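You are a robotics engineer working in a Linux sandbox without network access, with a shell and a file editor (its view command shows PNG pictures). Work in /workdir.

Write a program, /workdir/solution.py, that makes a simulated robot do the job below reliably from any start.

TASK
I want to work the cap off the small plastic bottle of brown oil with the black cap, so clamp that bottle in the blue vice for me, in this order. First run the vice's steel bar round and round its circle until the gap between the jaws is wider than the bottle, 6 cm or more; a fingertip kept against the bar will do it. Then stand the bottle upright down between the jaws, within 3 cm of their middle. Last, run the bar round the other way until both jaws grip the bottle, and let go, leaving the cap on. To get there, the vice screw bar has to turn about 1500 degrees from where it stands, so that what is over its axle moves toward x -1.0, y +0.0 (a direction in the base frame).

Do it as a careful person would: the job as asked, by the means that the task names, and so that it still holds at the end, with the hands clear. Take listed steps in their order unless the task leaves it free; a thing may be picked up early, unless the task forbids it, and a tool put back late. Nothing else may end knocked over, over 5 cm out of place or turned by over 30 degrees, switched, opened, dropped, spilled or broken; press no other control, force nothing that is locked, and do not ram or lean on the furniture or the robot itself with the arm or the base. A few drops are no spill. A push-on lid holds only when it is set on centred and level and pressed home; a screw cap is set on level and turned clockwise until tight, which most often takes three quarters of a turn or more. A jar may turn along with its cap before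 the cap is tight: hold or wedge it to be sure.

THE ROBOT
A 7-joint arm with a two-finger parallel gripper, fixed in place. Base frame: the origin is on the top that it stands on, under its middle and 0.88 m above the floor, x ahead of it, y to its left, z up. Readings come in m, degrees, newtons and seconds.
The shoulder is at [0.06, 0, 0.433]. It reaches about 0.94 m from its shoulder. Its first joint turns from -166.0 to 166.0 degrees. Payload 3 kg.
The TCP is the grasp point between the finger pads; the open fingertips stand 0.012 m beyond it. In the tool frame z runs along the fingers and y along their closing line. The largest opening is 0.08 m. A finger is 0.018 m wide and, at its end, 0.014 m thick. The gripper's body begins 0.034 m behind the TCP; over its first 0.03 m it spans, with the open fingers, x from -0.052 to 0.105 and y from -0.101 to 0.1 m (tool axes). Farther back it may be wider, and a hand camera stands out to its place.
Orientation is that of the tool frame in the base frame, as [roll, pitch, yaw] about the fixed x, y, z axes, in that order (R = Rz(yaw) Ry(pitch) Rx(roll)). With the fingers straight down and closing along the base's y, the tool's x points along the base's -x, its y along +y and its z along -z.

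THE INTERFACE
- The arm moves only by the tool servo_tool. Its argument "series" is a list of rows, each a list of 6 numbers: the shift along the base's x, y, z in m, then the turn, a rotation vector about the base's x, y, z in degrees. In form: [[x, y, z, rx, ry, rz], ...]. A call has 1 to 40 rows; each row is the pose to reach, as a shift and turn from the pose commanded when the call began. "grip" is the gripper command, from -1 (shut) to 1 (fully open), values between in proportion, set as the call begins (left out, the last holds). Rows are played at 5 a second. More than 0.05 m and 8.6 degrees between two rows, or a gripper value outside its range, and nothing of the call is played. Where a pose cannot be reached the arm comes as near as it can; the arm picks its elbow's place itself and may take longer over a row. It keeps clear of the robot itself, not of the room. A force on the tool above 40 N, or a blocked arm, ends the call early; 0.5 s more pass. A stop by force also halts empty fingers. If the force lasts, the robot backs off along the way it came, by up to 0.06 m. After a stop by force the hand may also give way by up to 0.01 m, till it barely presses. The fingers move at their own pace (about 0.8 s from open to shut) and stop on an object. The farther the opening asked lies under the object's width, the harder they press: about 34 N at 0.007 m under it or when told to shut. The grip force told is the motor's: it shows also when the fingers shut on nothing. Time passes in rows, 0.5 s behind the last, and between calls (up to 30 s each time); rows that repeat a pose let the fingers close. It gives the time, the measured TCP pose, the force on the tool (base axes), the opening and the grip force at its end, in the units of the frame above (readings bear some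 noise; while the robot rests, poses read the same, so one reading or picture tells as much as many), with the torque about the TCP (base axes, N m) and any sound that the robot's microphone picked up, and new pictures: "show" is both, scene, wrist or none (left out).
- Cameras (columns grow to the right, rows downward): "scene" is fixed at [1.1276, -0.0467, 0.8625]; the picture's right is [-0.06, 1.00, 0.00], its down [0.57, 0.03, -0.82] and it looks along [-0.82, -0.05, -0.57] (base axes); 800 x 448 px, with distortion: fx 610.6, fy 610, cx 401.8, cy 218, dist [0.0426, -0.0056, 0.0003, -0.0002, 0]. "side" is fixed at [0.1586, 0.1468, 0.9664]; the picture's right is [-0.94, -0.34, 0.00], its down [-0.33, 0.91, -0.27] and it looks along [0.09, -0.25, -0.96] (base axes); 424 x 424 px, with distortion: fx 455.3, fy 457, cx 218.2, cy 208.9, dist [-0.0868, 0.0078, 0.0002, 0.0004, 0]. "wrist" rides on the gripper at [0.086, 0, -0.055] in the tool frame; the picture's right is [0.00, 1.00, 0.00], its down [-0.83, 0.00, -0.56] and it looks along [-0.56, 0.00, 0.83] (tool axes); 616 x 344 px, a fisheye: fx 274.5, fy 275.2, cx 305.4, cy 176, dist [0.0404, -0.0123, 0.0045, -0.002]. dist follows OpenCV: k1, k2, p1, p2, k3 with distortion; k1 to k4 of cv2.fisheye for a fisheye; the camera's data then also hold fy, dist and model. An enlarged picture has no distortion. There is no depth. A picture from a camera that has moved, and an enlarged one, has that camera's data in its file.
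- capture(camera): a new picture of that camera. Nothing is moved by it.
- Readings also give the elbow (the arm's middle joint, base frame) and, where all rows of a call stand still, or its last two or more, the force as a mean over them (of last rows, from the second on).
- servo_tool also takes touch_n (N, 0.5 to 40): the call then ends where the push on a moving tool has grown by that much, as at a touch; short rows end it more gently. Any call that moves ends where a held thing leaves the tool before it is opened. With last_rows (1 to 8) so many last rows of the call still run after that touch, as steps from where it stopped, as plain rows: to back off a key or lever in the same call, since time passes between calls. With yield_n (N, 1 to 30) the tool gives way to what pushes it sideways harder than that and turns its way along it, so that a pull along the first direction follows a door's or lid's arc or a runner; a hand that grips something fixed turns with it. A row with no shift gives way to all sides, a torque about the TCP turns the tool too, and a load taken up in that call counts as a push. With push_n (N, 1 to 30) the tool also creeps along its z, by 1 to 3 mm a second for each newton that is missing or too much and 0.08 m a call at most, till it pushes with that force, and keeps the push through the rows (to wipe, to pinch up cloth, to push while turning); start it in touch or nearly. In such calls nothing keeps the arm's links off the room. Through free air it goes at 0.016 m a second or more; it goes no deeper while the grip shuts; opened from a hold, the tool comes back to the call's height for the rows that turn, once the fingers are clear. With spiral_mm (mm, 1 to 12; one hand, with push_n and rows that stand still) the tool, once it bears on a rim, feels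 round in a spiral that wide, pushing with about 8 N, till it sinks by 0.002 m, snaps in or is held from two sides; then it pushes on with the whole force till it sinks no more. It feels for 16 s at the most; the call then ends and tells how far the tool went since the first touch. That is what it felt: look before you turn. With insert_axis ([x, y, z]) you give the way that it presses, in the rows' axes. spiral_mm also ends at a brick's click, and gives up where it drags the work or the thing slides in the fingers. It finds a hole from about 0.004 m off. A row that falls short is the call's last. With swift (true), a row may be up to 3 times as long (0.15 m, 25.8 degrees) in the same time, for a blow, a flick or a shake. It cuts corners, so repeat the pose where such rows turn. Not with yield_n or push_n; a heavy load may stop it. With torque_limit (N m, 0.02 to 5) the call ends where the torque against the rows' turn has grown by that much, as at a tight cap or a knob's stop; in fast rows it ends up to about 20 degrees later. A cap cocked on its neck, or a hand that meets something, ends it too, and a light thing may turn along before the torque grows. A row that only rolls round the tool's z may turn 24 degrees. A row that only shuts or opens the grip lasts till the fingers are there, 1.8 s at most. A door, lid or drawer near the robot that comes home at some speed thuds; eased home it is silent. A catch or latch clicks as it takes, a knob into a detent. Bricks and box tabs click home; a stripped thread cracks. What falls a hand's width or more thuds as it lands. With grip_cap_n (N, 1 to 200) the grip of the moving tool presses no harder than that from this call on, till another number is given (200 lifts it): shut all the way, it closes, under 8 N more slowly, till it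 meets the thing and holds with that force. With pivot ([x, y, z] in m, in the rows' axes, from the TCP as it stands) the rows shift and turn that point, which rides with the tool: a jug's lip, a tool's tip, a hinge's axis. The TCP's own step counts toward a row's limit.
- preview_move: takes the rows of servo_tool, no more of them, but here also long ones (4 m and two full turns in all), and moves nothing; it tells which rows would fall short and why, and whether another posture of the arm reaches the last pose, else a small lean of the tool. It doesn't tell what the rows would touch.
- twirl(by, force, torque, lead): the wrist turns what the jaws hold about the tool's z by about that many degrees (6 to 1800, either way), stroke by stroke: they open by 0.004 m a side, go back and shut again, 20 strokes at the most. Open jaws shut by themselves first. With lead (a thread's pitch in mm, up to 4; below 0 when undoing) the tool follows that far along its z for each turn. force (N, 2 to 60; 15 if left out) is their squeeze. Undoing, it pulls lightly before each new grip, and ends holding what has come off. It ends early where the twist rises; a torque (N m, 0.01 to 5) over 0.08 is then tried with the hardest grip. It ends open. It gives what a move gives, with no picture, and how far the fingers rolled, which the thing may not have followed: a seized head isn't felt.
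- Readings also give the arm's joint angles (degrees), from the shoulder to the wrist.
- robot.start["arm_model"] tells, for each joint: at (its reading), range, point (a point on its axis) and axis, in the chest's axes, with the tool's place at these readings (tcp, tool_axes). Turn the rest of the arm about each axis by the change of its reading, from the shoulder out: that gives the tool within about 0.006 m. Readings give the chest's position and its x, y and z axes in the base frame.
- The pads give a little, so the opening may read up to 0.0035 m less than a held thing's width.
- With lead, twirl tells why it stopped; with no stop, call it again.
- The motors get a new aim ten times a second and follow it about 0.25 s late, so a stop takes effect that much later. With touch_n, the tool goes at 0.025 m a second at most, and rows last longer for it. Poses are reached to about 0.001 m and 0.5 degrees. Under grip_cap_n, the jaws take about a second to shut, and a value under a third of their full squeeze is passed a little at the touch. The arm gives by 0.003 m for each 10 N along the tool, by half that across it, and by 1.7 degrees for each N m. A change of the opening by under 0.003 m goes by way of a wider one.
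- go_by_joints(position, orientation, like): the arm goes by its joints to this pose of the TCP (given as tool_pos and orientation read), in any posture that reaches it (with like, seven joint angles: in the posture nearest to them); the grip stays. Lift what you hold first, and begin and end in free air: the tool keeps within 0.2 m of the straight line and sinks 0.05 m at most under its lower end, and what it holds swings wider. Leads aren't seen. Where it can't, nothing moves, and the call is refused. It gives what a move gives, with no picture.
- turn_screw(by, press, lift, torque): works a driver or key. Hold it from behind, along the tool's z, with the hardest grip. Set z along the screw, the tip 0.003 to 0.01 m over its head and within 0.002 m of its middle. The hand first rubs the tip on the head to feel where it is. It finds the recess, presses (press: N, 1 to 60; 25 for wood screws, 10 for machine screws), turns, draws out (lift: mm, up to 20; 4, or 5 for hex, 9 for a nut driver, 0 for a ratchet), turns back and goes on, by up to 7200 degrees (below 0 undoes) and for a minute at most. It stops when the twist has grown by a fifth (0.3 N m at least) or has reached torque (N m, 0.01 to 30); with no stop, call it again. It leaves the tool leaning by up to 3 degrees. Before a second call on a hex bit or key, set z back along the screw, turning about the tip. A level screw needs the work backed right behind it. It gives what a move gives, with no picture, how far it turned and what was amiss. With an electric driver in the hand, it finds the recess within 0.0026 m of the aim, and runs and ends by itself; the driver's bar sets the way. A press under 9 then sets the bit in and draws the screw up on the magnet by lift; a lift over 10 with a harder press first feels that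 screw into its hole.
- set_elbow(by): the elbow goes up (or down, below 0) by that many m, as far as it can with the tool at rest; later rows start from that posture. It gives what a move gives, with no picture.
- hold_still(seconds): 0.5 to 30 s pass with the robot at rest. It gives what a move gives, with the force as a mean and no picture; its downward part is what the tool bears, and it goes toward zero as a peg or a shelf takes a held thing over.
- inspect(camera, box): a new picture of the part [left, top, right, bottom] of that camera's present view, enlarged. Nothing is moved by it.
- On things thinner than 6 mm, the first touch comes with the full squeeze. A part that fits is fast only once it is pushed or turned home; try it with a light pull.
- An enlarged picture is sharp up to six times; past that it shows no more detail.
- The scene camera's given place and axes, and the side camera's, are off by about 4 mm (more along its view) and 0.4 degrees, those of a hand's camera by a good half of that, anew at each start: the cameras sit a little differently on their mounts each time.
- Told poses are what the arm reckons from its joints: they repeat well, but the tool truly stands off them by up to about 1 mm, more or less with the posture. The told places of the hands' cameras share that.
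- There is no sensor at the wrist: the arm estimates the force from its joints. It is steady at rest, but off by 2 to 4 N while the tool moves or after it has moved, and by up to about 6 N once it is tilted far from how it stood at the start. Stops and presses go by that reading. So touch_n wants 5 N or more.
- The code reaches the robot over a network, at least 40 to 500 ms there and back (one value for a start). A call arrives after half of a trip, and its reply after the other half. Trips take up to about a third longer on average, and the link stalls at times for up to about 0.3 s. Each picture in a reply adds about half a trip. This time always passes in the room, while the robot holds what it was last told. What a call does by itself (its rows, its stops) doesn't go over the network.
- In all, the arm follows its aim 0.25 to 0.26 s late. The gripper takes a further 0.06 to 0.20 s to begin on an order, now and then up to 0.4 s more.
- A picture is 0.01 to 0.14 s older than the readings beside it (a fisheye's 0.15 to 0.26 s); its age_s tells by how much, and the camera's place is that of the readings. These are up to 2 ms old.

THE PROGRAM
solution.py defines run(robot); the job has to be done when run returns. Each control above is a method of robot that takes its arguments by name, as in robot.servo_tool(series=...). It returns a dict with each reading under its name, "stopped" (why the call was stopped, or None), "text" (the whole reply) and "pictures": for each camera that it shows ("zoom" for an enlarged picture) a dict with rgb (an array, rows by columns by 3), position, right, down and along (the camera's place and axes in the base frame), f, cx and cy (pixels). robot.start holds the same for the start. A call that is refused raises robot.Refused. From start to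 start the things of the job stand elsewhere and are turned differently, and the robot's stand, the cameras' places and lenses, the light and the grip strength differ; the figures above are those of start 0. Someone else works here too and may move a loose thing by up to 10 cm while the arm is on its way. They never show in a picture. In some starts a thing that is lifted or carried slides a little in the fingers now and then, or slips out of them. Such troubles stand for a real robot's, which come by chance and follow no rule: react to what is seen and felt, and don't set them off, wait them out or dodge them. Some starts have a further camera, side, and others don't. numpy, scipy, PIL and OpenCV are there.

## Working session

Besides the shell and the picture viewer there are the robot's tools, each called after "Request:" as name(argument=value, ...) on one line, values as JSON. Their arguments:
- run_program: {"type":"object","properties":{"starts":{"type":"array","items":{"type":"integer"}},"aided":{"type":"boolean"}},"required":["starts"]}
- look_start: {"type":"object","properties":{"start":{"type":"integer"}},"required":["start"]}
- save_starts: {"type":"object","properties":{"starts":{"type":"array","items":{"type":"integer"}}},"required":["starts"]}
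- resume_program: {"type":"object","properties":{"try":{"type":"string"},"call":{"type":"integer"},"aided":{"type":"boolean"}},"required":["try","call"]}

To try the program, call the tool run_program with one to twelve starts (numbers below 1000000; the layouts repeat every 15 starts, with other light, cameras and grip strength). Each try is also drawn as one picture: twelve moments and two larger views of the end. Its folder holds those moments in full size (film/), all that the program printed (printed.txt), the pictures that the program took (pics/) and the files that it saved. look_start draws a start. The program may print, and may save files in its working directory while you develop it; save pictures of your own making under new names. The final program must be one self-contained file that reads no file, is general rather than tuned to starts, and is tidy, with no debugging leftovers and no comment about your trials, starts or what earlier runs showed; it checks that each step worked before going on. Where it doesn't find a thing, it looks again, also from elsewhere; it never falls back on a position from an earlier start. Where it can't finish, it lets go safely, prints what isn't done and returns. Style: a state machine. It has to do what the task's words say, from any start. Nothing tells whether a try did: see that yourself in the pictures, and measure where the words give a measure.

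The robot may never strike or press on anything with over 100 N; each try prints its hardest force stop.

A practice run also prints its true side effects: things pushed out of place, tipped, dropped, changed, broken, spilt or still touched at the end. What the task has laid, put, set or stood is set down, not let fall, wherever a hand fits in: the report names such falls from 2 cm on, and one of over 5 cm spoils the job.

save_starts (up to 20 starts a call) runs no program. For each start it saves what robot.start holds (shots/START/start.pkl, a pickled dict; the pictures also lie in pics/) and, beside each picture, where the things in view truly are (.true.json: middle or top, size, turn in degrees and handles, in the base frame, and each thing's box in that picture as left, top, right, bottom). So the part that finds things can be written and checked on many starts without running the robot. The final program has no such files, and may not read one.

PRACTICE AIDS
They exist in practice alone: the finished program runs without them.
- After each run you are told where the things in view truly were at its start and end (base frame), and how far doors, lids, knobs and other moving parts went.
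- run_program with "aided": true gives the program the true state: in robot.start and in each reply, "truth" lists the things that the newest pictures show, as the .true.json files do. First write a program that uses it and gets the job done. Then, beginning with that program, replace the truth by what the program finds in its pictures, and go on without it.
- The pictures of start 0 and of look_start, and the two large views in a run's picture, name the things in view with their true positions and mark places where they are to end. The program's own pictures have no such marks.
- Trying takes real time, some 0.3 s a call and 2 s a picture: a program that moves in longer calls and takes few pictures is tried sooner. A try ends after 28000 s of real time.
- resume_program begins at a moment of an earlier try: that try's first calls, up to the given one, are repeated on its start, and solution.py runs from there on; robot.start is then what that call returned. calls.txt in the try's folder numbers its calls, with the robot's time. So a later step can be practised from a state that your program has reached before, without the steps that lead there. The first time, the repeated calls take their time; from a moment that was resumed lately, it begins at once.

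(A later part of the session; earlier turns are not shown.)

Request:
run_program(starts=[7,8,9,10,11,12,13,14,15,16,17,18], aided=true)

```text
start 7: the program ran to its end; ended at 170 s after 80 calls; force stops 0; side effects: none; picture: runs/008_start7/film.png
truly, at the start (base frame, m): vice screw bar middle [0.35, -0.23, 0.046], turned to 2700.0 degrees (shut 0.0, open 200.0); linseed oil bottle middle [0.329, 0.073, 0.079], turned 174.0 degrees; vice jaw middle [0.35, -0.155, 0.07], slid to 0.045 (shut 0.0, open 0.08); lid middle [0.329, 0.073, 0.154], turned 174.0 degrees; ink pad middle [0.415, 0.274, 0.007], turned 0.0 degrees; rubber stamp middle [0.3, 0.28, 0.039], turned 0.0 degrees; pasteboard care card middle [0.35, 0.155, 0.0], turned 4.0 degrees; dial middle [0.3, 0.38, 0.048], turned to 0.0 degrees (shut 0.0, open 355.0); ink pad lid middle [0.415, 0.347, 0.003], turned to 180.0 degrees (shut 0.0, open 180.0)
truly, at the end (base frame, m): vice screw bar middle [0.35, -0.237, 0.046], turned to 3080.2 degrees (shut 0.0, open 200.0); linseed oil bottle middle [0.348, -0.138, 0.141], turned 165.0 degrees; vice jaw middle [0.35, -0.162, 0.07], slid to 0.0513 (shut 0.0, open 0.08); lid middle [0.348, -0.138, 0.216], turned 165.0 degrees; pasteboard care card middle [0.35, 0.155, 0.0], turned 4.0 degrees
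truly, parts that move: vice screw bar turns from 0 (shut) to 200 (open) degrees: 2700 at the start, 2700 to 4275.6 on the way, 3080.2 at the end; vice jaw slides from 0 (shut) to 80 (open) mm: 45 at the start, 45 to 71.3 on the way, 51.3 at the end; dial turns from 0 (shut) to 355 (open) degrees: 0 at the start, 0 to 0 on the way, 0 at the end; ink pad lid turns from 0 (shut) to 180 (open) degrees: 180 at the start, 180 to 180 on the way, 180 at the end; wax drawer slides from 0 (shut) to 330 (open) mm: 0 at the start, 0 to 0 on the way, 0 at the end; bench scale tare button slides from 0 (shut) to 2 (open) mm: -0 at the start, -0 to -0 on the way, -0 at the end
The jaws stand 7.5 cm apart.
Done: the bottle stands clamped, cap on, with the jaws 5.5 cm apart.
find_vice check_gap open_vice check_gap find_bottle grasp_bottle carry_bottle stand_bottle check_standing close_vice check_clamp

start 8: the program ran to its end; ended at 160 s after 85 calls; force stops 0; side effects: none; picture: runs/008_start8/film.png
truly, at the start (base frame, m): vice screw bar middle [0.35, -0.23, 0.046], turned to 2700.0 degrees (shut 0.0, open 200.0); linseed oil bottle middle [0.322, 0.056, 0.079], turned 5.0 degrees; vice jaw middle [0.35, -0.155, 0.07], slid to 0.045 (shut 0.0, open 0.08); lid middle [0.322, 0.056, 0.154], turned 5.0 degrees
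truly, at the end (base frame, m): vice screw bar middle [0.35, -0.237, 0.046], turned to 3080.8 degrees (shut 0.0, open 200.0); linseed oil bottle middle [0.349, -0.138, 0.141], turned 15.0 degrees; vice jaw middle [0.35, -0.162, 0.07], slid to 0.0513 (shut 0.0, open 0.08); lid middle [0.349, -0.138, 0.216], turned 15.0 degrees; pasteboard care card middle [0.35, 0.155, 0.0], turned 4.0 degrees
truly, parts that move: vice screw bar turns from 0 (shut) to 200 (open) degrees: 2700 at the start, 2700 to 4310.5 on the way, 3080.8 at the end; vice jaw slides from 0 (shut) to 80 (open) mm: 45 at the start, 45 to 71.8 on the way, 51.3 at the end; wax drawer slides from 0 (shut) to 330 (open) mm: 0 at the start, 0 to 0 on the way, 0 at the end; bench scale tare button slides from 0 (shut) to 2 (open) mm: -0 at the start, -0 to -0 on the way, -0 at the end; dial turns from 0 (shut) to 355 (open) degrees: 0 at the start, 0 to 0 on the way, 0 at the end; ink pad lid turns from 0 (shut) to 180 (open) degrees: 180 at the start, 180 to 180 on the way, 180 at the end
The jaws stand 7.5 cm apart.
Done: the bottle stands clamped, cap on, with the jaws 5.5 cm apart.
find_vice check_gap open_vice check_gap find_bottle grasp_bottle carry_bottle stand_bottle check_standing close_vice check_clamp

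start 9: the program ran to its end; ended at 177 s after 82 calls; force stops 0; side effects: none; picture: runs/008_start9/film.png
truly, at the start (base frame, m): vice screw bar middle [0.4, -0.23, 0.046], turned to 2700.0 degrees (shut 0.0, open 200.0); linseed oil bottle middle [0.357, 0.081, 0.079], turned -173.0 degrees; vice jaw middle [0.4, -0.155, 0.07], slid to 0.045 (shut 0.0, open 0.08); lid middle [0.357, 0.081, 0.154], turned -173.0 degrees
truly, at the end (base frame, m): vice screw bar middle [0.4, -0.237, 0.046], turned to 3080.3 degrees (shut 0.0, open 200.0); linseed oil bottle middle [0.4, -0.138, 0.141], turned -165.0 degrees; vice jaw middle [0.4, -0.162, 0.07], slid to 0.0513 (shut 0.0, open 0.08); lid middle [0.4, -0.138, 0.216], turned -165.0 degrees; pasteboard care card middle [0.4, 0.155, 0.0], turned 4.0 degrees
truly, parts that move: vice screw bar turns from 0 (shut) to 200 (open) degrees: 2700 at the start, 2700 to 4271.9 on the way, 3080.3 at the end; vice jaw slides from 0 (shut) to 80 (open) mm: 45 at the start, 45 to 71.2 on the way, 51.3 at the end; wax drawer slides from 0 (shut) to 330 (open) mm: 0 at the start, 0 to 0 on the way, 0 at the end; bench scale tare button slides from 0 (shut) to 2 (open) mm: -0 at the start, -0 to -0 on the way, -0 at the end; dial turns from 0 (shut) to 355 (open) degrees: 0 at the start, 0 to 0 on the way, 0 at the end; ink pad lid turns from 0 (shut) to 180 (open) degrees: 180 at the start, 180 to 180 on the way, 180 at the end
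The jaws stand 7.6 cm apart.
Done: the bottle stands clamped, cap on, with the jaws 5.5 cm apart.
find_vice check_gap open_vice check_gap find_bottle grasp_bottle carry_bottle stand_bottle check_standing close_vice check_clamp

start 10: the program ran to its end; ended at 167 s after 87 calls; force stops 0; side effects: none; picture: runs/008_start10/film.png
truly, at the start (base frame, m): vice screw bar middle [0.4, -0.23, 0.046], turned to 2700.0 degrees (shut 0.0, open 200.0); linseed oil bottle middle [0.368, 0.079, 0.079], turned -95.0 degrees; vice jaw middle [0.4, -0.155, 0.07], slid to 0.045 (shut 0.0, open 0.08)
truly, at the end (base frame, m): vice screw bar middle [0.4, -0.236, 0.046], turned to 3079.6 degrees (shut 0.0, open 200.0); linseed oil bottle middle [0.397, -0.138, 0.141], turned -105.0 degrees; vice jaw middle [0.4, -0.162, 0.07], slid to 0.0513 (shut 0.0, open 0.08); lid middle [0.397, -0.138, 0.216], turned -105.0 degrees; pasteboard care card middle [0.4, 0.155, 0.0], turned 4.0 degrees
truly, parts that move: vice screw bar turns from 0 (shut) to 200 (open) degrees: 2700 at the start, 2700 to 4267.4 on the way, 3079.6 at the end; vice jaw slides from 0 (shut) to 80 (open) mm: 45 at the start, 45 to 71.1 on the way, 51.3 at the end; wax drawer slides from 0 (shut) to 330 (open) mm: 0 at the start, 0 to 0 on the way, 0 at the end; bench scale tare button slides from 0 (shut) to 2 (open) mm: -0 at the start, -0 to -0 on the way, -0 at the end; dial turns from 0 (shut) to 355 (open) degrees: 0 at the start, 0 to 0 on the way, 0 at the end; ink pad lid turns from 0 (shut) to 180 (open) degrees: 180 at the start, 180 to 180 on the way, 180 at the end
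The jaws stand 7.5 cm apart.
Done: the bottle stands clamped, cap on, with the jaws 5.6 cm apart.
find_vice check_gap open_vice check_gap find_bottle grasp_bottle carry_bottle stand_bottle check_standing close_vice check_clamp

start 11: the program ran to its end; ended at 145 s after 71 calls; force stops 0; side effects: none; picture: runs/008_start11/film.png
truly, at the start (base frame, m): vice screw bar middle [0.45, -0.23, 0.046], turned to 2700.0 degrees (shut 0.0, open 200.0); linseed oil bottle middle [0.407, 0.075, 0.079], turned -102.0 degrees; vice jaw middle [0.45, -0.155, 0.07], slid to 0.045 (shut 0.0, open 0.08); lid middle [0.407, 0.075, 0.154], turned -102.0 degrees; dial middle [0.4, 0.38, 0.048], turned to 0.0 degrees (shut 0.0, open 355.0); rubber stamp middle [0.4, 0.28, 0.039], turned 0.0 degrees; ink pad middle [0.515, 0.274, 0.007], turned 0.0 degrees; soak timer middle [0.4, 0.38, 0.017], turned 0.0 degrees; ink pad lid middle [0.515, 0.347, 0.003], turned to 180.0 degrees (shut 0.0, open 180.0); offcut tin middle [0.52, 0.43, 0.035], turned 0.0 degrees; pasteboard care card middle [0.45, 0.155, 0.0], turned 4.0 degrees; ash offcut middle [0.514, 0.409, 0.01], turned -10.0 degrees; bench scale tare button middle [0.305, 0.184, 0.019], slid to -0.0 (shut 0.0, open 0.002); ash offcut middle [0.519, 0.43, 0.01], turned 3.0 degrees; felt buffing wheel middle [0.501, 0.6, 0.135], turned to 0.0 degrees (shut 0.0, open 360.0); ash offcut middle [0.524, 0.451, 0.01], turned 2.0 degrees
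truly, at the end (base frame, m): vice screw bar middle [0.45, -0.237, 0.046], turned to 3080.4 degrees (shut 0.0, open 200.0); linseed oil bottle middle [0.448, -0.138, 0.141], turned -105.0 degrees; vice jaw middle [0.45, -0.162, 0.07], slid to 0.0513 (shut 0.0, open 0.08); lid middle [0.448, -0.138, 0.216], turned -105.0 degrees; pasteboard care card middle [0.45, 0.155, 0.0], turned 4.0 degrees
truly, parts that move: vice screw bar turns from 0 (shut) to 200 (open) degrees: 2700 at the start, 2700 to 4288.8 on the way, 3080.4 at the end; vice jaw slides from 0 (shut) to 80 (open) mm: 45 at the start, 45 to 71.5 on the way, 51.3 at the end; dial turns from 0 (shut) to 355 (open) degrees: 0 at the start, 0 to 0 on the way, 0 at the end; ink pad lid turns from 0 (shut) to 180 (open) degrees: 180 at the start, 180 to 180 on the way, 180 at the end; bench scale tare button slides from 0 (shut) to 2 (open) mm: -0 at the start, -0 to -0 on the way, -0 at the end; felt buffing wheel turns from 0 (shut) to 360 (open) degrees: 0 at the start, 0 to 0 on the way, 0 at the end; wax drawer slides from 0 (shut) to 330 (open) mm: 0 at the start, 0 to 0 on the way, 0 at the end
The jaws stand 7.6 cm apart.
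Done: the bottle stands clamped, cap on, with the jaws 5.5 cm apart.
find_vice check_gap open_vice check_gap find_bottle grasp_bottle carry_bottle stand_bottle check_standing close_vice check_clamp

start 12: the program ran to its end; ended at 175 s after 73 calls; force stops 0; side effects: none; picture: runs/008_start12/film.png
truly, at the start (base frame, m): vice screw bar middle [0.4, -0.23, 0.046], turned to 2700.0 degrees (shut 0.0, open 200.0); linseed oil bottle middle [0.379, 0.09, 0.079], turned -101.0 degrees; vice jaw middle [0.4, -0.155, 0.07], slid to 0.045 (shut 0.0, open 0.08); lid middle [0.379, 0.09, 0.154], turned -101.0 degrees; rubber stamp middle [0.35, 0.28, 0.039], turned 0.0 degrees
truly, at the end (base frame, m): vice screw bar middle [0.4, -0.237, 0.046], turned to 3081.2 degrees (shut 0.0, open 200.0); linseed oil bottle middle [0.398, -0.138, 0.141], turned -105.0 degrees; vice jaw middle [0.4, -0.162, 0.07], slid to 0.0514 (shut 0.0, open 0.08); lid middle [0.398, -0.138, 0.216], turned -105.0 degrees; pasteboard care card middle [0.4, 0.155, 0.0], turned 4.0 degrees
truly, parts that move: vice screw bar turns from 0 (shut) to 200 (open) degrees: 2700 at the start, 2700 to 4299.9 on the way, 3081.2 at the end; vice jaw slides from 0 (shut) to 80 (open) mm: 45 at the start, 45 to 71.7 on the way, 51.4 at the end; wax drawer slides from 0 (shut) to 330 (open) mm: 0 at the start, 0 to 0 on the way, 0 at the end; bench scale tare button slides from 0 (shut) to 2 (open) mm: -0 at the start, -0 to -0 on the way, -0 at the end; dial turns from 0 (shut) to 355 (open) degrees: 0 at the start, 0 to 0 on the way, 0 at the end; ink pad lid turns from 0 (shut) to 180 (open) degrees: 180 at the start, 180 to 180 on the way, 180 at the end
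The jaws stand 7.5 cm apart.
Done: the bottle stands clamped, cap on, with the jaws 5.5 cm apart.
find_vice check_gap open_vice check_gap find_bottle grasp_bottle carry_bottle stand_bottle check_standing close_vice check_clamp

start 13: the program ran to its end; ended at 182 s after 92 calls; force stops 0; side effects: none; picture: runs/008_start13/film.png
truly, at the start (base frame, m): vice screw bar middle [0.4, -0.23, 0.046], turned to 2700.0 degrees (shut 0.0, open 200.0); linseed oil bottle middle [0.373, 0.088, 0.079], turned 177.0 degrees; vice jaw middle [0.4, -0.155, 0.07], slid to 0.045 (shut 0.0, open 0.08)
truly, at the end (base frame, m): vice screw bar middle [0.4, -0.237, 0.046], turned to 3080.2 degrees (shut 0.0, open 200.0); linseed oil bottle middle [0.399, -0.138, 0.141], turned 165.0 degrees; vice jaw middle [0.4, -0.162, 0.07], slid to 0.0513 (shut 0.0, open 0.08); lid middle [0.399, -0.138, 0.216], turned 165.0 degrees; pasteboard care card middle [0.4, 0.155, 0.0], turned 4.0 degrees
truly, parts that move: vice screw bar turns from 0 (shut) to 200 (open) degrees: 2700 at the start, 2700 to 4263.8 on the way, 3080.2 at the end; vice jaw slides from 0 (shut) to 80 (open) mm: 45 at the start, 45 to 71.1 on the way, 51.3 at the end; wax drawer slides from 0 (shut) to 330 (open) mm: 0 at the start, 0 to 0 on the way, 0 at the end; bench scale tare button slides from 0 (shut) to 2 (open) mm: -0 at the start, -0 to -0 on the way, -0 at the end; dial turns from 0 (shut) to 355 (open) degrees: 0 at the start, 0 to 0 on the way, 0 at the end; ink pad lid turns from 0 (shut) to 180 (open) degrees: 180 at the start, 180 to 180 on the way, 180 at the end
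The jaws stand 7.5 cm apart.
Done: the bottle stands clamped, cap on, with the jaws 5.6 cm apart.
find_vice check_gap open_vice check_gap find_bottle grasp_bottle carry_bottle stand_bottle check_standing close_vice check_clamp

start 14: the program ran to its end; ended at 192 s after 99 calls; force stops 0; side effects: none; picture: runs/008_start14/film.png
truly, at the start (base frame, m): vice screw bar middle [0.4, -0.23, 0.046], turned to 2700.0 degrees (shut 0.0, open 200.0); linseed oil bottle middle [0.359, 0.049, 0.079], turned 88.0 degrees; vice jaw middle [0.4, -0.155, 0.07], slid to 0.045 (shut 0.0, open 0.08); lid middle [0.359, 0.049, 0.154], turned 88.0 degrees
truly, at the end (base frame, m): vice screw bar middle [0.4, -0.236, 0.046], turned to 3080.0 degrees (shut 0.0, open 200.0); linseed oil bottle middle [0.399, -0.138, 0.141], turned 75.0 degrees; vice jaw middle [0.4, -0.162, 0.07], slid to 0.0513 (shut 0.0, open 0.08); lid middle [0.399, -0.138, 0.216], turned 75.0 degrees; pasteboard care card middle [0.4, 0.155, 0.0], turned 4.0 degrees
truly, parts that move: vice screw bar turns from 0 (shut) to 200 (open) degrees: 2700 at the start, 2700 to 4297 on the way, 3080 at the end; vice jaw slides from 0 (shut) to 80 (open) mm: 45 at the start, 45 to 71.6 on the way, 51.3 at the end; wax drawer slides from 0 (shut) to 330 (open) mm: 0 at the start, 0 to 0 on the way, 0 at the end; bench scale tare button slides from 0 (shut) to 2 (open) mm: -0 at the start, -0 to -0 on the way, -0 at the end; dial turns from 0 (shut) to 355 (open) degrees: 0 at the start, 0 to 0 on the way, 0 at the end; ink pad lid turns from 0 (shut) to 180 (open) degrees: 180 at the start, 180 to 180 on the way, 180 at the end
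The jaws stand 7.6 cm apart.
Done: the bottle stands clamped, cap on, with the jaws 5.5 cm apart.
find_vice check_gap open_vice check_gap find_bottle grasp_bottle carry_bottle stand_bottle check_standing close_vice check_clamp

start 15: the program ran to its end; ended at 159 s after 79 calls; force stops 0; side effects: none; picture: runs/008_start15/film.png
truly, at the start (base frame, m): vice screw bar middle [0.35, -0.23, 0.046], turned to 2700.0 degrees (shut 0.0, open 200.0); linseed oil bottle middle [0.317, 0.087, 0.079], turned -82.0 degrees; vice jaw middle [0.35, -0.155, 0.07], slid to 0.045 (shut 0.0, open 0.08); lid middle [0.317, 0.087, 0.154], turned -82.0 degrees; pasteboard care card middle [0.35, 0.155, 0.0], turned 4.0 degrees; ink pad middle [0.415, 0.274, 0.007], turned 0.0 degrees; rubber stamp middle [0.3, 0.28, 0.039], turned 0.0 degrees
truly, at the end (base frame, m): vice screw bar middle [0.35, -0.237, 0.046], turned to 3080.1 degrees (shut 0.0, open 200.0); linseed oil bottle middle [0.352, -0.138, 0.141], turned -75.0 degrees; vice jaw middle [0.35, -0.162, 0.07], slid to 0.0513 (shut 0.0, open 0.08); lid middle [0.352, -0.138, 0.216], turned -75.0 degrees; pasteboard care card middle [0.35, 0.155, 0.0], turned 4.0 degrees
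truly, parts that move: vice screw bar turns from 0 (shut) to 200 (open) degrees: 2700 at the start, 2700 to 4287.5 on the way, 3080.1 at the end; vice jaw slides from 0 (shut) to 80 (open) mm: 45 at the start, 45 to 71.5 on the way, 51.3 at the end; wax drawer slides from 0 (shut) to 330 (open) mm: 0 at the start, 0 to 0 on the way, 0 at the end; bench scale tare button slides from 0 (shut) to 2 (open) mm: -0 at the start, -0 to -0 on the way, -0 at the end; dial turns from 0 (shut) to 355 (open) degrees: 0 at the start, 0 to 0 on the way, 0 at the end; ink pad lid turns from 0 (shut) to 180 (open) degrees: 180 at the start, 180 to 180 on the way, 180 at the end
The jaws stand 7.6 cm apart.
Done: the bottle stands clamped, cap on, with the jaws 5.5 cm apart.
find_vice check_gap open_vice check_gap find_bottle grasp_bottle carry_bottle stand_bottle check_standing close_vice check_clamp

start 16: the program ran to its end; ended at 182 s after 92 calls; force stops 0; side effects: none; picture: runs/008_start16/film.png
truly, at the start (base frame, m): vice screw bar middle [0.35, -0.23, 0.046], turned to 2700.0 degrees (shut 0.0, open 200.0); linseed oil bottle middle [0.336, 0.038, 0.079], turned -4.0 degrees; vice jaw middle [0.35, -0.155, 0.07], slid to 0.045 (shut 0.0, open 0.08); lid middle [0.336, 0.038, 0.154], turned -4.0 degrees
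truly, at the end (base frame, m): vice screw bar middle [0.35, -0.237, 0.046], turned to 3080.4 degrees (shut 0.0, open 200.0); linseed oil bottle middle [0.349, -0.138, 0.141], turned -15.0 degrees; vice jaw middle [0.35, -0.162, 0.07], slid to 0.0513 (shut 0.0, open 0.08); lid middle [0.349, -0.138, 0.216], turned -15.0 degrees; pasteboard care card middle [0.35, 0.155, 0.0], turned 4.0 degrees
truly, parts that move: vice screw bar turns from 0 (shut) to 200 (open) degrees: 2700 at the start, 2700 to 4333.7 on the way, 3080.4 at the end; vice jaw slides from 0 (shut) to 80 (open) mm: 45 at the start, 45 to 72.2 on the way, 51.3 at the end; wax drawer slides from 0 (shut) to 330 (open) mm: 0 at the start, 0 to 0 on the way, 0 at the end; bench scale tare button slides from 0 (shut) to 2 (open) mm: -0 at the start, -0 to -0 on the way, -0 at the end; ink pad lid turns from 0 (shut) to 180 (open) degrees: 180 at the start, 180 to 180 on the way, 180 at the end; dial turns from 0 (shut) to 355 (open) degrees: 0 at the start, 0 to 0 on the way, 0 at the end
The jaws stand 7.5 cm apart.
Done: the bottle stands clamped, cap on, with the jaws 5.4 cm apart.
find_vice check_gap open_vice check_gap find_bottle grasp_bottle carry_bottle stand_bottle check_standing close_vice check_clamp

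start 17: the program ran to its end; ended at 172 s after 81 calls; force stops 0; side effects: none; picture: runs/008_start17/film.png
truly, at the start (base frame, m): vice screw bar middle [0.45, -0.23, 0.046], turned to 2700.0 degrees (shut 0.0, open 200.0); linseed oil bottle middle [0.407, 0.093, 0.079], turned -7.0 degrees; vice jaw middle [0.45, -0.155, 0.07], slid to 0.045 (shut 0.0, open 0.08); lid middle [0.407, 0.093, 0.154], turned -7.0 degrees; pasteboard care card middle [0.45, 0.155, 0.0], turned 4.0 degrees; rubber stamp middle [0.4, 0.28, 0.039], turned 0.0 degrees; bench scale tare button middle [0.305, 0.184, 0.019], slid to -0.0 (shut 0.0, open 0.002); ink pad middle [0.515, 0.274, 0.007], turned 0.0 degrees; dial middle [0.4, 0.38, 0.048], turned to 0.0 degrees (shut 0.0, open 355.0); ink pad lid middle [0.515, 0.347, 0.003], turned to 180.0 degrees (shut 0.0, open 180.0)
truly, at the end (base frame, m): vice screw bar middle [0.45, -0.237, 0.046], turned to 3080.4 degrees (shut 0.0, open 200.0); linseed oil bottle middle [0.448, -0.138, 0.141], turned -15.0 degrees; vice jaw middle [0.45, -0.162, 0.07], slid to 0.0513 (shut 0.0, open 0.08); lid middle [0.448, -0.138, 0.216], turned -15.0 degrees; pasteboard care card middle [0.45, 0.155, 0.0], turned 4.0 degrees
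truly, parts that move: vice screw bar turns from 0 (shut) to 200 (open) degrees: 2700 at the start, 2700 to 4272.2 on the way, 3080.4 at the end; vice jaw slides from 0 (shut) to 80 (open) mm: 45 at the start, 45 to 71.2 on the way, 51.3 at the end; bench scale tare button slides from 0 (shut) to 2 (open) mm: -0 at the start, -0 to -0 on the way, -0 at the end; dial turns from 0 (shut) to 355 (open) degrees: 0 at the start, 0 to 0 on the way, 0 at the end; ink pad lid turns from 0 (shut) to 180 (open) degrees: 180 at the start, 180 to 180 on the way, 180 at the end; wax drawer slides from 0 (shut) to 330 (open) mm: 0 at the start, 0 to 0 on the way, 0 at the end
The jaws stand 7.5 cm apart.
Done: the bottle stands clamped, cap on, with the jaws 5.5 cm apart.
find_vice check_gap open_vice check_gap find_bottle grasp_bottle carry_bottle stand_bottle check_standing close_vice check_clamp

start 18: the program ran to its end; ended at 184 s after 95 calls; force stops 0; side effects: none; picture: runs/008_start18/film.png
truly, at the start (base frame, m): vice screw bar middle [0.4, -0.23, 0.046], turned to 2700.0 degrees (shut 0.0, open 200.0); linseed oil bottle middle [0.38, 0.038, 0.079], turned 178.0 degrees; vice jaw middle [0.4, -0.155, 0.07], slid to 0.045 (shut 0.0, open 0.08)
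truly, at the end (base frame, m): vice screw bar middle [0.4, -0.237, 0.046], turned to 3080.4 degrees (shut 0.0, open 200.0); linseed oil bottle middle [0.4, -0.138, 0.141], turned 165.0 degrees; vice jaw middle [0.4, -0.162, 0.07], slid to 0.0513 (shut 0.0, open 0.08); lid middle [0.4, -0.138, 0.216], turned 165.0 degrees; pasteboard care card middle [0.4, 0.155, 0.0], turned 4.0 degrees
truly, parts that move: vice screw bar turns from 0 (shut) to 200 (open) degrees: 2700 at the start, 2700 to 4261.3 on the way, 3080.4 at the end; vice jaw slides from 0 (shut) to 80 (open) mm: 45 at the start, 45 to 71 on the way, 51.3 at the end; wax drawer slides from 0 (shut) to 330 (open) mm: 0 at the start, 0 to 0 on the way, 0 at the end; bench scale tare button slides from 0 (shut) to 2 (open) mm: -0 at the start, -0 to -0 on the way, -0 at the end; dial turns from 0 (shut) to 355 (open) degrees: 0 at the start, 0 to 0 on the way, 0 at the end; ink pad lid turns from 0 (shut) to 180 (open) degrees: 180 at the start, 180 to 180 on the way, 180 at the end
The jaws stand 7.5 cm apart.
Done: the bottle stands clamped, cap on, with the jaws 5.5 cm apart.
find_vice check_gap open_vice check_gap find_bottle grasp_bottle carry_bottle stand_bottle check_standing close_vice check_clamp
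```

```bash
cd /workdir && for d in runs/006_* runs/008_*; do echo "## $d"; sed -n '/== find_bottle/,/== close_vice/p' $d/log.txt | grep -E "capture wrist|touch_n': 6" | sed -E "s/\('ew bar[^)]*\), //" | cut -c1-130; done
```

```text
## runs/006_start1
  26 capture wrist [('bottle', [0.336, 0.038, 0.079], 0), ('lid', [0.336, 0.038, 0.154], 0)]
  30 capture wrist [('bottle', [0.336, 0.038, 0.079], 0), ('lid', [0.336, 0.038, 0.154], 0)]
  32 capture wrist [('bottle', [0.336, 0.038, 0.079], 0), ('lid', [0.336, 0.038, 0.154], 0)]
  34 capture wrist [('bottle', [0.336, 0.038, 0.079], 0), ('lid', [0.336, 0.038, 0.154], 0)]
  37 capture wrist [('bottle', [0.336, 0.037, 0.23], 1), ('lid', [0.336, 0.036, 0.305], 1)]
  39 capture wrist [('bottle', [0.35, -0.15, 0.231], 1), ('lid', [0.35, -0.151, 0.305], 1)]
  40 capture wrist [('bottle', [0.35, -0.15, 0.23], 1), ('lid', [0.35, -0.151, 0.305], 1)]
  42 servo {'touch_n': 6} t90.3 [0.349, -0.1492, 0.2123] F[1.0, 1.5, -0.4] M[-0.38, 0.0, -0.03] w0.0296 g34.3 q[-17, 6, -5, 148, -
  48 capture wrist [('bottle', [0.35, -0.145, 0.141], 0), ('lid', [0.35, -0.145, 0.216], 0)]
## runs/006_start2
  26 capture wrist [('bottle', [0.407, 0.093, 0.079], 0), ('lid', [0.407, 0.093, 0.154], 0)]
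  30 capture wrist [('bottle', [0.407, 0.093, 0.079], 0), ('lid', [0.407, 0.093, 0.154], 0)]
  32 capture wrist [('bottle', [0.407, 0.093, 0.079], 0), ('lid', [0.407, 0.093, 0.154], 0)]
  35 capture wrist [('bottle', [0.407, 0.094, 0.229], 1), ('lid', [0.407, 0.096, 0.303], 1)]
  37 capture wrist [('bottle', [0.45, -0.147, 0.229], 1), ('lid', [0.45, -0.146, 0.304], 1)]
  38 capture wrist [('bottle', [0.45, -0.147, 0.229], 1), ('lid', [0.45, -0.146, 0.304], 1)]
  40 servo {'touch_n': 6} t92.8 [0.4496, -0.148, 0.2133] F[0.0, -1.9, 1.2] M[0.2, -0.1, 0.02] w0.0298 g35.5 q[-11, 18, -6, 129, -8
  46 capture wrist [('bottle', [0.45, -0.15, 0.141], 0), ('lid', [0.45, -0.15, 0.216], 0)]
## runs/006_start3
  27 capture wrist [('bottle', [0.38, 0.038, 0.079], 0), ('lid', [0.38, 0.038, 0.154], 0)]
  31 capture wrist [('bottle', [0.38, 0.038, 0.079], 0), ('lid', [0.38, 0.038, 0.154], 0)]
  33 capture wrist [('bottle', [0.38, 0.038, 0.079], 0), ('lid', [0.38, 0.038, 0.154], 0)]
  36 capture wrist [('bottle', [0.38, 0.038, 0.229], 0), ('lid', [0.38, 0.038, 0.304], 0)]
  38 capture wrist [('bottle', [0.399, -0.15, 0.229], 0), ('lid', [0.399, -0.15, 0.304], 0)]
  39 capture wrist [('bottle', [0.399, -0.15, 0.229], 0), ('lid', [0.399, -0.15, 0.304], 0)]
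  41 servo {'touch_n': 6} t89.6 [0.4015, -0.1492, 0.2129] F[-1.8, -0.7, 1.3] M[0.0, -0.26, 0.04] w0.0296 g31.6 q[-15, 12, -4, 138,
  47 capture wrist [('bottle', [0.399, -0.148, 0.141], 0), ('lid', [0.399, -0.148, 0.216], 0)]
## runs/006_start4
  27 capture wrist [('bottle', [0.358, 0.067, 0.079], 0), ('lid', [0.358, 0.067, 0.154], 0)]
  31 capture wrist [('bottle', [0.358, 0.067, 0.079], 0), ('lid', [0.358, 0.067, 0.154], 0)]
  33 capture wrist [('bottle', [0.358, 0.067, 0.079], 0), ('lid', [0.358, 0.067, 0.154], 0)]
  35 capture wrist [('bottle', [0.358, 0.067, 0.079], 0), ('lid', [0.358, 0.067, 0.154], 0)]
  38 capture wrist [('bottle', [0.357, 0.066, 0.228], 0), ('lid', [0.358, 0.066, 0.303], 0)]
  40 capture wrist [('bottle', [0.4, -0.149, 0.229], 0), ('lid', [0.4, -0.149, 0.304], 0)]
  41 capture wrist [('bottle', [0.4, -0.149, 0.229], 0), ('lid', [0.4, -0.149, 0.304], 0)]
  43 servo {'touch_n': 6} t86.3 [0.4001, -0.1482, 0.2132] F[0.2, -0.9, 1.0] M[0.17, -0.01, 0.14] w0.0299 g21.1 q[-12, 12, -7, 139,
  49 capture wrist [('bottle', [0.4, -0.147, 0.141], 0), ('lid', [0.4, -0.147, 0.216], 0)]
## runs/006_start5
  26 capture wrist [('bottle', [0.379, 0.054, 0.079], 0), ('lid', [0.379, 0.054, 0.154], 0)]
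  30 capture wrist [('bottle', [0.379, 0.054, 0.079], 0), ('lid', [0.379, 0.054, 0.154], 0)]
  32 capture wrist [('bottle', [0.379, 0.054, 0.079], 0), ('lid', [0.379, 0.054, 0.154], 0)]
  35 capture wrist [('bottle', [0.379, 0.054, 0.229], 0), ('lid', [0.379, 0.054, 0.304], 0)]
  37 capture wrist [('bottle', [0.4, -0.148, 0.228], 0), ('lid', [0.4, -0.148, 0.303], 0)]
  38 capture wrist [('bottle', [0.4, -0.148, 0.228], 0), ('lid', [0.4, -0.148, 0.303], 0)]
  40 servo {'touch_n': 6} t84.6 [0.4004, -0.1483, 0.2132] F[0.2, -0.8, 1.9] M[0.17, -0.29, 0.0] w0.03 g23.8 q[-16, 12, -3, 139, -1
  46 capture wrist [('bottle', [0.399, -0.147, 0.141], 0), ('lid', [0.399, -0.147, 0.216], 0)]
## runs/006_start6
  27 capture wrist [('bottle', [0.422, 0.045, 0.079], 0), ('lid', [0.422, 0.045, 0.154], 0)]
  31 capture wrist [('bottle', [0.422, 0.045, 0.079], 0), ('lid', [0.422, 0.045, 0.154], 0)]
  33 capture wrist [('bottle', [0.422, 0.045, 0.079], 0), ('lid', [0.422, 0.045, 0.154], 0)]
  35 capture wrist [('bottle', [0.422, 0.045, 0.079], 0), ('lid', [0.422, 0.045, 0.154], 0)]
  38 capture wrist [('bottle', [0.422, 0.045, 0.229], 0), ('lid', [0.422, 0.045, 0.303], 0)]
  40 capture wrist [('bottle', [0.449, -0.148, 0.229], 0), ('lid', [0.449, -0.148, 0.303], 0)]
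  41 capture wrist [('bottle', [0.449, -0.148, 0.229], 0), ('lid', [0.449, -0.148, 0.303], 0)]
  43 servo {'touch_n': 6} t84.5 [0.4457, -0.1486, 0.2133] F[0.7, -1.0, -0.5] M[0.16, -0.09, 0.22] w0.0301 g35.0 q[-11, 17, -7, 130
  49 capture wrist [('bottle', [0.448, -0.149, 0.141], 0), ('lid', [0.448, -0.149, 0.216], 0)]
## runs/008_start10
  26 capture wrist [('bottle', [0.368, 0.079, 0.079], 0), ('lid', [0.368, 0.079, 0.154], 0)]
  30 capture wrist [('bottle', [0.368, 0.079, 0.079], 0), ('lid', [0.368, 0.079, 0.154], 0)]
  32 capture wrist [('bottle', [0.368, 0.079, 0.079], 0), ('lid', [0.368, 0.079, 0.154], 0)]
  35 capture wrist [('bottle', [0.369, 0.08, 0.229], 1), ('lid', [0.369, 0.081, 0.304], 1)]
  37 capture wrist [('bottle', [0.399, -0.148, 0.229], 1), ('lid', [0.399, -0.147, 0.303], 1)]
  38 capture wrist [('bottle', [0.399, -0.148, 0.229], 1), ('lid', [0.399, -0.147, 0.304], 1)]
  40 servo {'touch_n': 6} t79.8 [0.3977, -0.148, 0.2129] F[1.2, 1.2, 1.2] M[-0.27, 0.34, 0.2] w0.03 g20.8 q[-11, 12, -8, 139, -10,
  46 capture wrist [('bottle', [0.398, -0.15, 0.141], 0), ('lid', [0.398, -0.15, 0.216], 0)]
## runs/008_start11
  27 capture wrist [('bottle', [0.407, 0.075, 0.079], 0), ('lid', [0.407, 0.075, 0.154], 0)]
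  31 capture wrist [('bottle', [0.407, 0.075, 0.079], 0), ('lid', [0.407, 0.075, 0.154], 0)]
  33 capture wrist [('bottle', [0.407, 0.075, 0.079], 0), ('lid', [0.407, 0.075, 0.154], 0)]
  36 capture wrist [('bottle', [0.407, 0.076, 0.229], 0), ('lid', [0.407, 0.076, 0.304], 0)]
  38 capture wrist [('bottle', [0.45, -0.147, 0.229], 0), ('lid', [0.451, -0.147, 0.304], 0)]
  39 capture wrist [('bottle', [0.45, -0.147, 0.229], 0), ('lid', [0.451, -0.147, 0.304], 0)]
  41 servo {'touch_n': 6} t77.2 [0.4498, -0.148, 0.2126] F[-2.1, -1.7, 0.4] M[0.31, -0.21, -0.17] w0.0296 g33.8 q[-10, 18, -7, 129
  47 capture wrist [('bottle', [0.449, -0.148, 0.141], 0), ('lid', [0.449, -0.148, 0.216], 0)]
## runs/008_start12
  27 capture wrist [('bottle', [0.379, 0.09, 0.079], 0), ('lid', [0.379, 0.09, 0.154], 0)]
  31 capture wrist [('bottle', [0.379, 0.09, 0.079], 0), ('lid', [0.379, 0.09, 0.154], 0)]
  33 capture wrist [('bottle', [0.379, 0.09, 0.079], 0), ('lid', [0.379, 0.09, 0.154], 0)]
  36 capture wrist [('bottle', [0.379, 0.089, 0.228], 0), ('lid', [0.379, 0.088, 0.303], 0)]
  38 capture wrist [('bottle', [0.4, -0.149, 0.229], 0), ('lid', [0.4, -0.15, 0.303], 0)]
  39 capture wrist [('bottle', [0.4, -0.149, 0.229], 0), ('lid', [0.4, -0.15, 0.303], 0)]
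  41 servo {'touch_n': 6} t93.8 [0.4012, -0.1484, 0.2135] F[-0.4, 1.0, 0.8] M[-0.21, -0.14, 0.09] w0.0298 g19.5 q[-15, 12, -4, 138
  47 capture wrist [('bottle', [0.4, -0.146, 0.141], 0), ('lid', [0.4, -0.146, 0.216], 0)]
## runs/008_start13
  26 capture wrist [('bottle', [0.373, 0.088, 0.079], 0), ('lid', [0.373, 0.088, 0.154], 0)]
  30 capture wrist [('bottle', [0.373, 0.088, 0.079], 0), ('lid', [0.373, 0.088, 0.154], 0)]
  32 capture wrist [('bottle', [0.373, 0.088, 0.079], 0), ('lid', [0.373, 0.088, 0.154], 0)]
  35 capture wrist [('bottle', [0.372, 0.088, 0.228], 0), ('lid', [0.373, 0.088, 0.303], 0)]
  37 capture wrist [('bottle', [0.401, -0.148, 0.229], 0), ('lid', [0.402, -0.149, 0.303], 0)]
  38 capture wrist [('bottle', [0.401, -0.148, 0.229], 0), ('lid', [0.402, -0.148, 0.303], 0)]
  40 servo {'touch_n': 6} t82.6 [0.4023, -0.1477, 0.2133] F[0.7, -0.4, -0.3] M[0.16, 0.08, 0.17] w0.0295 g41.2 q[-16, 12, -3, 138,
  46 capture wrist [('bottle', [0.399, -0.155, 0.141], 0), ('lid', [0.399, -0.155, 0.216], 0)]
## runs/008_start14
  27 capture wrist [('bottle', [0.359, 0.049, 0.079], 0), ('lid', [0.359, 0.049, 0.154], 0)]
  31 capture wrist [('bottle', [0.359, 0.049, 0.079], 0), ('lid', [0.359, 0.049, 0.154], 0)]
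  33 capture wrist [('bottle', [0.359, 0.049, 0.079], 0), ('lid', [0.359, 0.049, 0.154], 0)]
  36 capture wrist [('bottle', [0.359, 0.048, 0.228], 1), ('lid', [0.359, 0.048, 0.303], 1)]
  38 capture wrist [('bottle', [0.4, -0.149, 0.229], 0), ('lid', [0.4, -0.149, 0.304], 0)]
  39 capture wrist [('bottle', [0.4, -0.149, 0.229], 0), ('lid', [0.4, -0.149, 0.303], 0)]
  41 servo {'touch_n': 6} t84.7 [0.3974, -0.1486, 0.2131] F[-1.3, -0.6, 2.8] M[0.06, -0.37, -0.1] w0.03 g36.2 q[-12, 11, -7, 139, 
  47 capture wrist [('bottle', [0.399, -0.146, 0.141], 0), ('lid', [0.399, -0.146, 0.216], 0)]
## runs/008_start15
  27 capture wrist [('bottle', [0.317, 0.087, 0.079], 0), ('lid', [0.317, 0.087, 0.154], 0)]
  31 capture wrist [('bottle', [0.317, 0.087, 0.079], 0), ('lid', [0.317, 0.087, 0.154], 0)]
  33 capture wrist [('bottle', [0.317, 0.087, 0.079], 0), ('lid', [0.317, 0.087, 0.154], 0)]
  36 capture wrist [('bottle', [0.317, 0.088, 0.228], 0), ('lid', [0.317, 0.088, 0.303], 0)]
  38 capture wrist [('bottle', [0.351, -0.148, 0.229], 0), ('lid', [0.351, -0.148, 0.303], 0)]
  39 capture wrist [('bottle', [0.351, -0.148, 0.229], 0), ('lid', [0.351, -0.148, 0.304], 0)]
  41 servo {'touch_n': 6} t80.1 [0.3492, -0.1495, 0.2134] F[-0.9, 0.6, 0.1] M[0.01, -0.15, -0.01] w0.0296 g31.2 q[-17, 6, -4, 148,
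  47 capture wrist [('bottle', [0.352, -0.149, 0.141], 0), ('lid', [0.352, -0.149, 0.216], 0)]
## runs/008_start16
  27 capture wrist [('bottle', [0.336, 0.038, 0.079], 0), ('lid', [0.336, 0.038, 0.154], 0)]
  31 capture wrist [('bottle', [0.336, 0.038, 0.079], 0), ('lid', [0.336, 0.038, 0.154], 0)]
  33 capture wrist [('bottle', [0.336, 0.038, 0.079], 0), ('lid', [0.336, 0.038, 0.154], 0)]
  36 capture wrist [('bottle', [0.335, 0.037, 0.229], 0), ('lid', [0.336, 0.036, 0.304], 0)]
  38 capture wrist [('bottle', [0.349, -0.15, 0.229], 0), ('lid', [0.349, -0.151, 0.304], 0)]
  39 capture wrist [('bottle', [0.349, -0.15, 0.229], 0), ('lid', [0.349, -0.15, 0.304], 0)]
  41 servo {'touch_n': 6} t82.1 [0.3504, -0.1487, 0.2128] F[1.1, 0.8, 0.4] M[0.05, 0.06, 0.22] w0.0297 g26.9 q[-18, 6, -4, 148, -1
  47 capture wrist [('bottle', [0.349, -0.149, 0.141], 0), ('lid', [0.349, -0.149, 0.216], 0)]
## runs/008_start17
  26 capture wrist [('bottle', [0.407, 0.093, 0.079], 0), ('lid', [0.407, 0.093, 0.154], 0)]
  30 capture wrist [('bottle', [0.407, 0.093, 0.079], 0), ('lid', [0.407, 0.093, 0.154], 0)]
  32 capture wrist [('bottle', [0.407, 0.093, 0.079], 0), ('lid', [0.407, 0.093, 0.154], 0)]
  35 capture wrist [('bottle', [0.407, 0.092, 0.229], 0), ('lid', [0.407, 0.092, 0.303], 0)]
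  37 capture wrist [('bottle', [0.449, -0.148, 0.228], 0), ('lid', [0.449, -0.148, 0.303], 0)]
  38 capture wrist [('bottle', [0.449, -0.148, 0.228], 0), ('lid', [0.449, -0.148, 0.303], 0)]
  40 servo {'touch_n': 6} t85.0 [0.4492, -0.149, 0.2133] F[-0.2, 2.4, 1.6] M[-0.04, -0.01, -0.03] w0.03 g27.9 q[-10, 18, -7, 129, 
  46 capture wrist [('bottle', [0.449, -0.147, 0.141], 0), ('lid', [0.449, -0.147, 0.216], 0)]
## runs/008_start18
  26 capture wrist [('bottle', [0.38, 0.038, 0.079], 0), ('lid', [0.38, 0.038, 0.154], 0)]
  30 capture wrist [('bottle', [0.38, 0.038, 0.079], 0), ('lid', [0.38, 0.038, 0.154], 0)]
  32 capture wrist [('bottle', [0.38, 0.038, 0.079], 0), ('lid', [0.38, 0.038, 0.154], 0)]
  35 capture wrist [('bottle', [0.38, 0.038, 0.229], 0), ('lid', [0.38, 0.038, 0.303], 0)]
  37 capture wrist [('bottle', [0.401, -0.149, 0.229], 0), ('lid', [0.4, -0.148, 0.304], 0)]
  38 capture wrist [('bottle', [0.401, -0.148, 0.229], 0), ('lid', [0.4, -0.148, 0.304], 0)]
  40 servo {'touch_n': 6} t80.7 [0.3987, -0.148, 0.2133] F[-1.8, 1.3, 0.1] M[-0.04, -0.06, 0.21] w0.0296 g22.3 q[-12, 12, -7, 139,
  46 capture wrist [('bottle', [0.4, -0.147, 0.141], 0), ('lid', [0.4, -0.147, 0.216], 0)]
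## runs/008_start7
  26 capture wrist [('bottle', [0.329, 0.073, 0.079], 0), ('lid', [0.329, 0.073, 0.154], 0)]
  30 capture wrist [('bottle', [0.329, 0.073, 0.079], 0), ('lid', [0.329, 0.073, 0.154], 0)]
  32 capture wrist [('bottle', [0.329, 0.073, 0.079], 0), ('lid', [0.329, 0.073, 0.154], 0)]
  35 capture wrist [('bottle', [0.329, 0.072, 0.229], 1), ('lid', [0.329, 0.07, 0.304], 1)]
  37 capture wrist [('bottle', [0.35, -0.148, 0.23], 1), ('lid', [0.35, -0.149, 0.305], 1)]
  38 capture wrist [('bottle', [0.35, -0.148, 0.23], 1), ('lid', [0.35, -0.149, 0.305], 1)]
  40 servo {'touch_n': 6} t84.2 [0.3497, -0.1464, 0.2128] F[0.6, 0.4, 0.6] M[0.03, -0.07, -0.03] w0.0299 g40.9 q[-17, 6, -4, 148, 
  46 capture wrist [('bottle', [0.349, -0.143, 0.141], 0), ('lid', [0.349, -0.143, 0.216], 0)]
## runs/008_start8
  27 capture wrist [('bottle', [0.322, 0.056, 0.079], 0), ('lid', [0.322, 0.056, 0.154], 0)]
  31 capture wrist [('bottle', [0.322, 0.056, 0.079], 0), ('lid', [0.322, 0.056, 0.154], 0)]
  33 capture wrist [('bottle', [0.322, 0.056, 0.079], 0), ('lid', [0.322, 0.056, 0.154], 0)]
  36 capture wrist [('bottle', [0.322, 0.055, 0.229], 0), ('lid', [0.322, 0.055, 0.304], 0)]
  38 capture wrist [('bottle', [0.349, -0.148, 0.229], 1), ('lid', [0.35, -0.149, 0.303], 1)]
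  39 capture wrist [('bottle', [0.349, -0.148, 0.229], 1), ('lid', [0.35, -0.149, 0.303], 1)]
  41 servo {'touch_n': 6} t76.6 [0.3507, -0.148, 0.2131] F[-0.7, 0.6, 0.4] M[0.04, 0.09, -0.16] w0.0298 g29.3 q[-17, 6, -5, 148, -
  47 capture wrist [('bottle', [0.349, -0.147, 0.141], 0), ('lid', [0.349, -0.147, 0.216], 0)]
## runs/008_start9
  26 capture wrist [('bottle', [0.357, 0.081, 0.079], 0), ('lid', [0.357, 0.081, 0.154], 0)]
  30 capture wrist [('bottle', [0.357, 0.081, 0.079], 0), ('lid', [0.357, 0.081, 0.154], 0)]
  32 capture wrist [('bottle', [0.357, 0.081, 0.079], 0), ('lid', [0.357, 0.081, 0.154], 0)]
  35 capture wrist [('bottle', [0.357, 0.079, 0.228], 0), ('lid', [0.357, 0.079, 0.303], 0)]
  37 capture wrist [('bottle', [0.401, -0.15, 0.228], 0), ('lid', [0.401, -0.15, 0.302], 0)]
  38 capture wrist [('bottle', [0.401, -0.15, 0.228], 0), ('lid', [0.401, -0.15, 0.303], 1)]
  40 servo {'touch_n': 6} t86.6 [0.403, -0.1497, 0.2139] F[-0.5, -0.5, -1.6] M[0.15, 0.24, -0.04] w0.0297 g45.4 q[-16, 12, -4, 138
  46 capture wrist [('bottle', [0.399, -0.148, 0.141], 0), ('lid', [0.399, -0.148, 0.216], 0)]
```

```bash
cd /workdir && cat dev/p1_vision.py dev/p2_motion.py dev/p9_debug.py | cmp - solution.py && echo same && ls runs
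```

```text
same
002_start0
003_start0
004_start0
005_start1
005_start11
005_start4
006_start1
006_start2
006_start3
006_start4
006_start5
006_start6
007_start3
008_start10
008_start11
008_start12
008_start13
008_start14
008_start15
008_start16
008_start17
008_start18
008_start7
008_start8
008_start9
```

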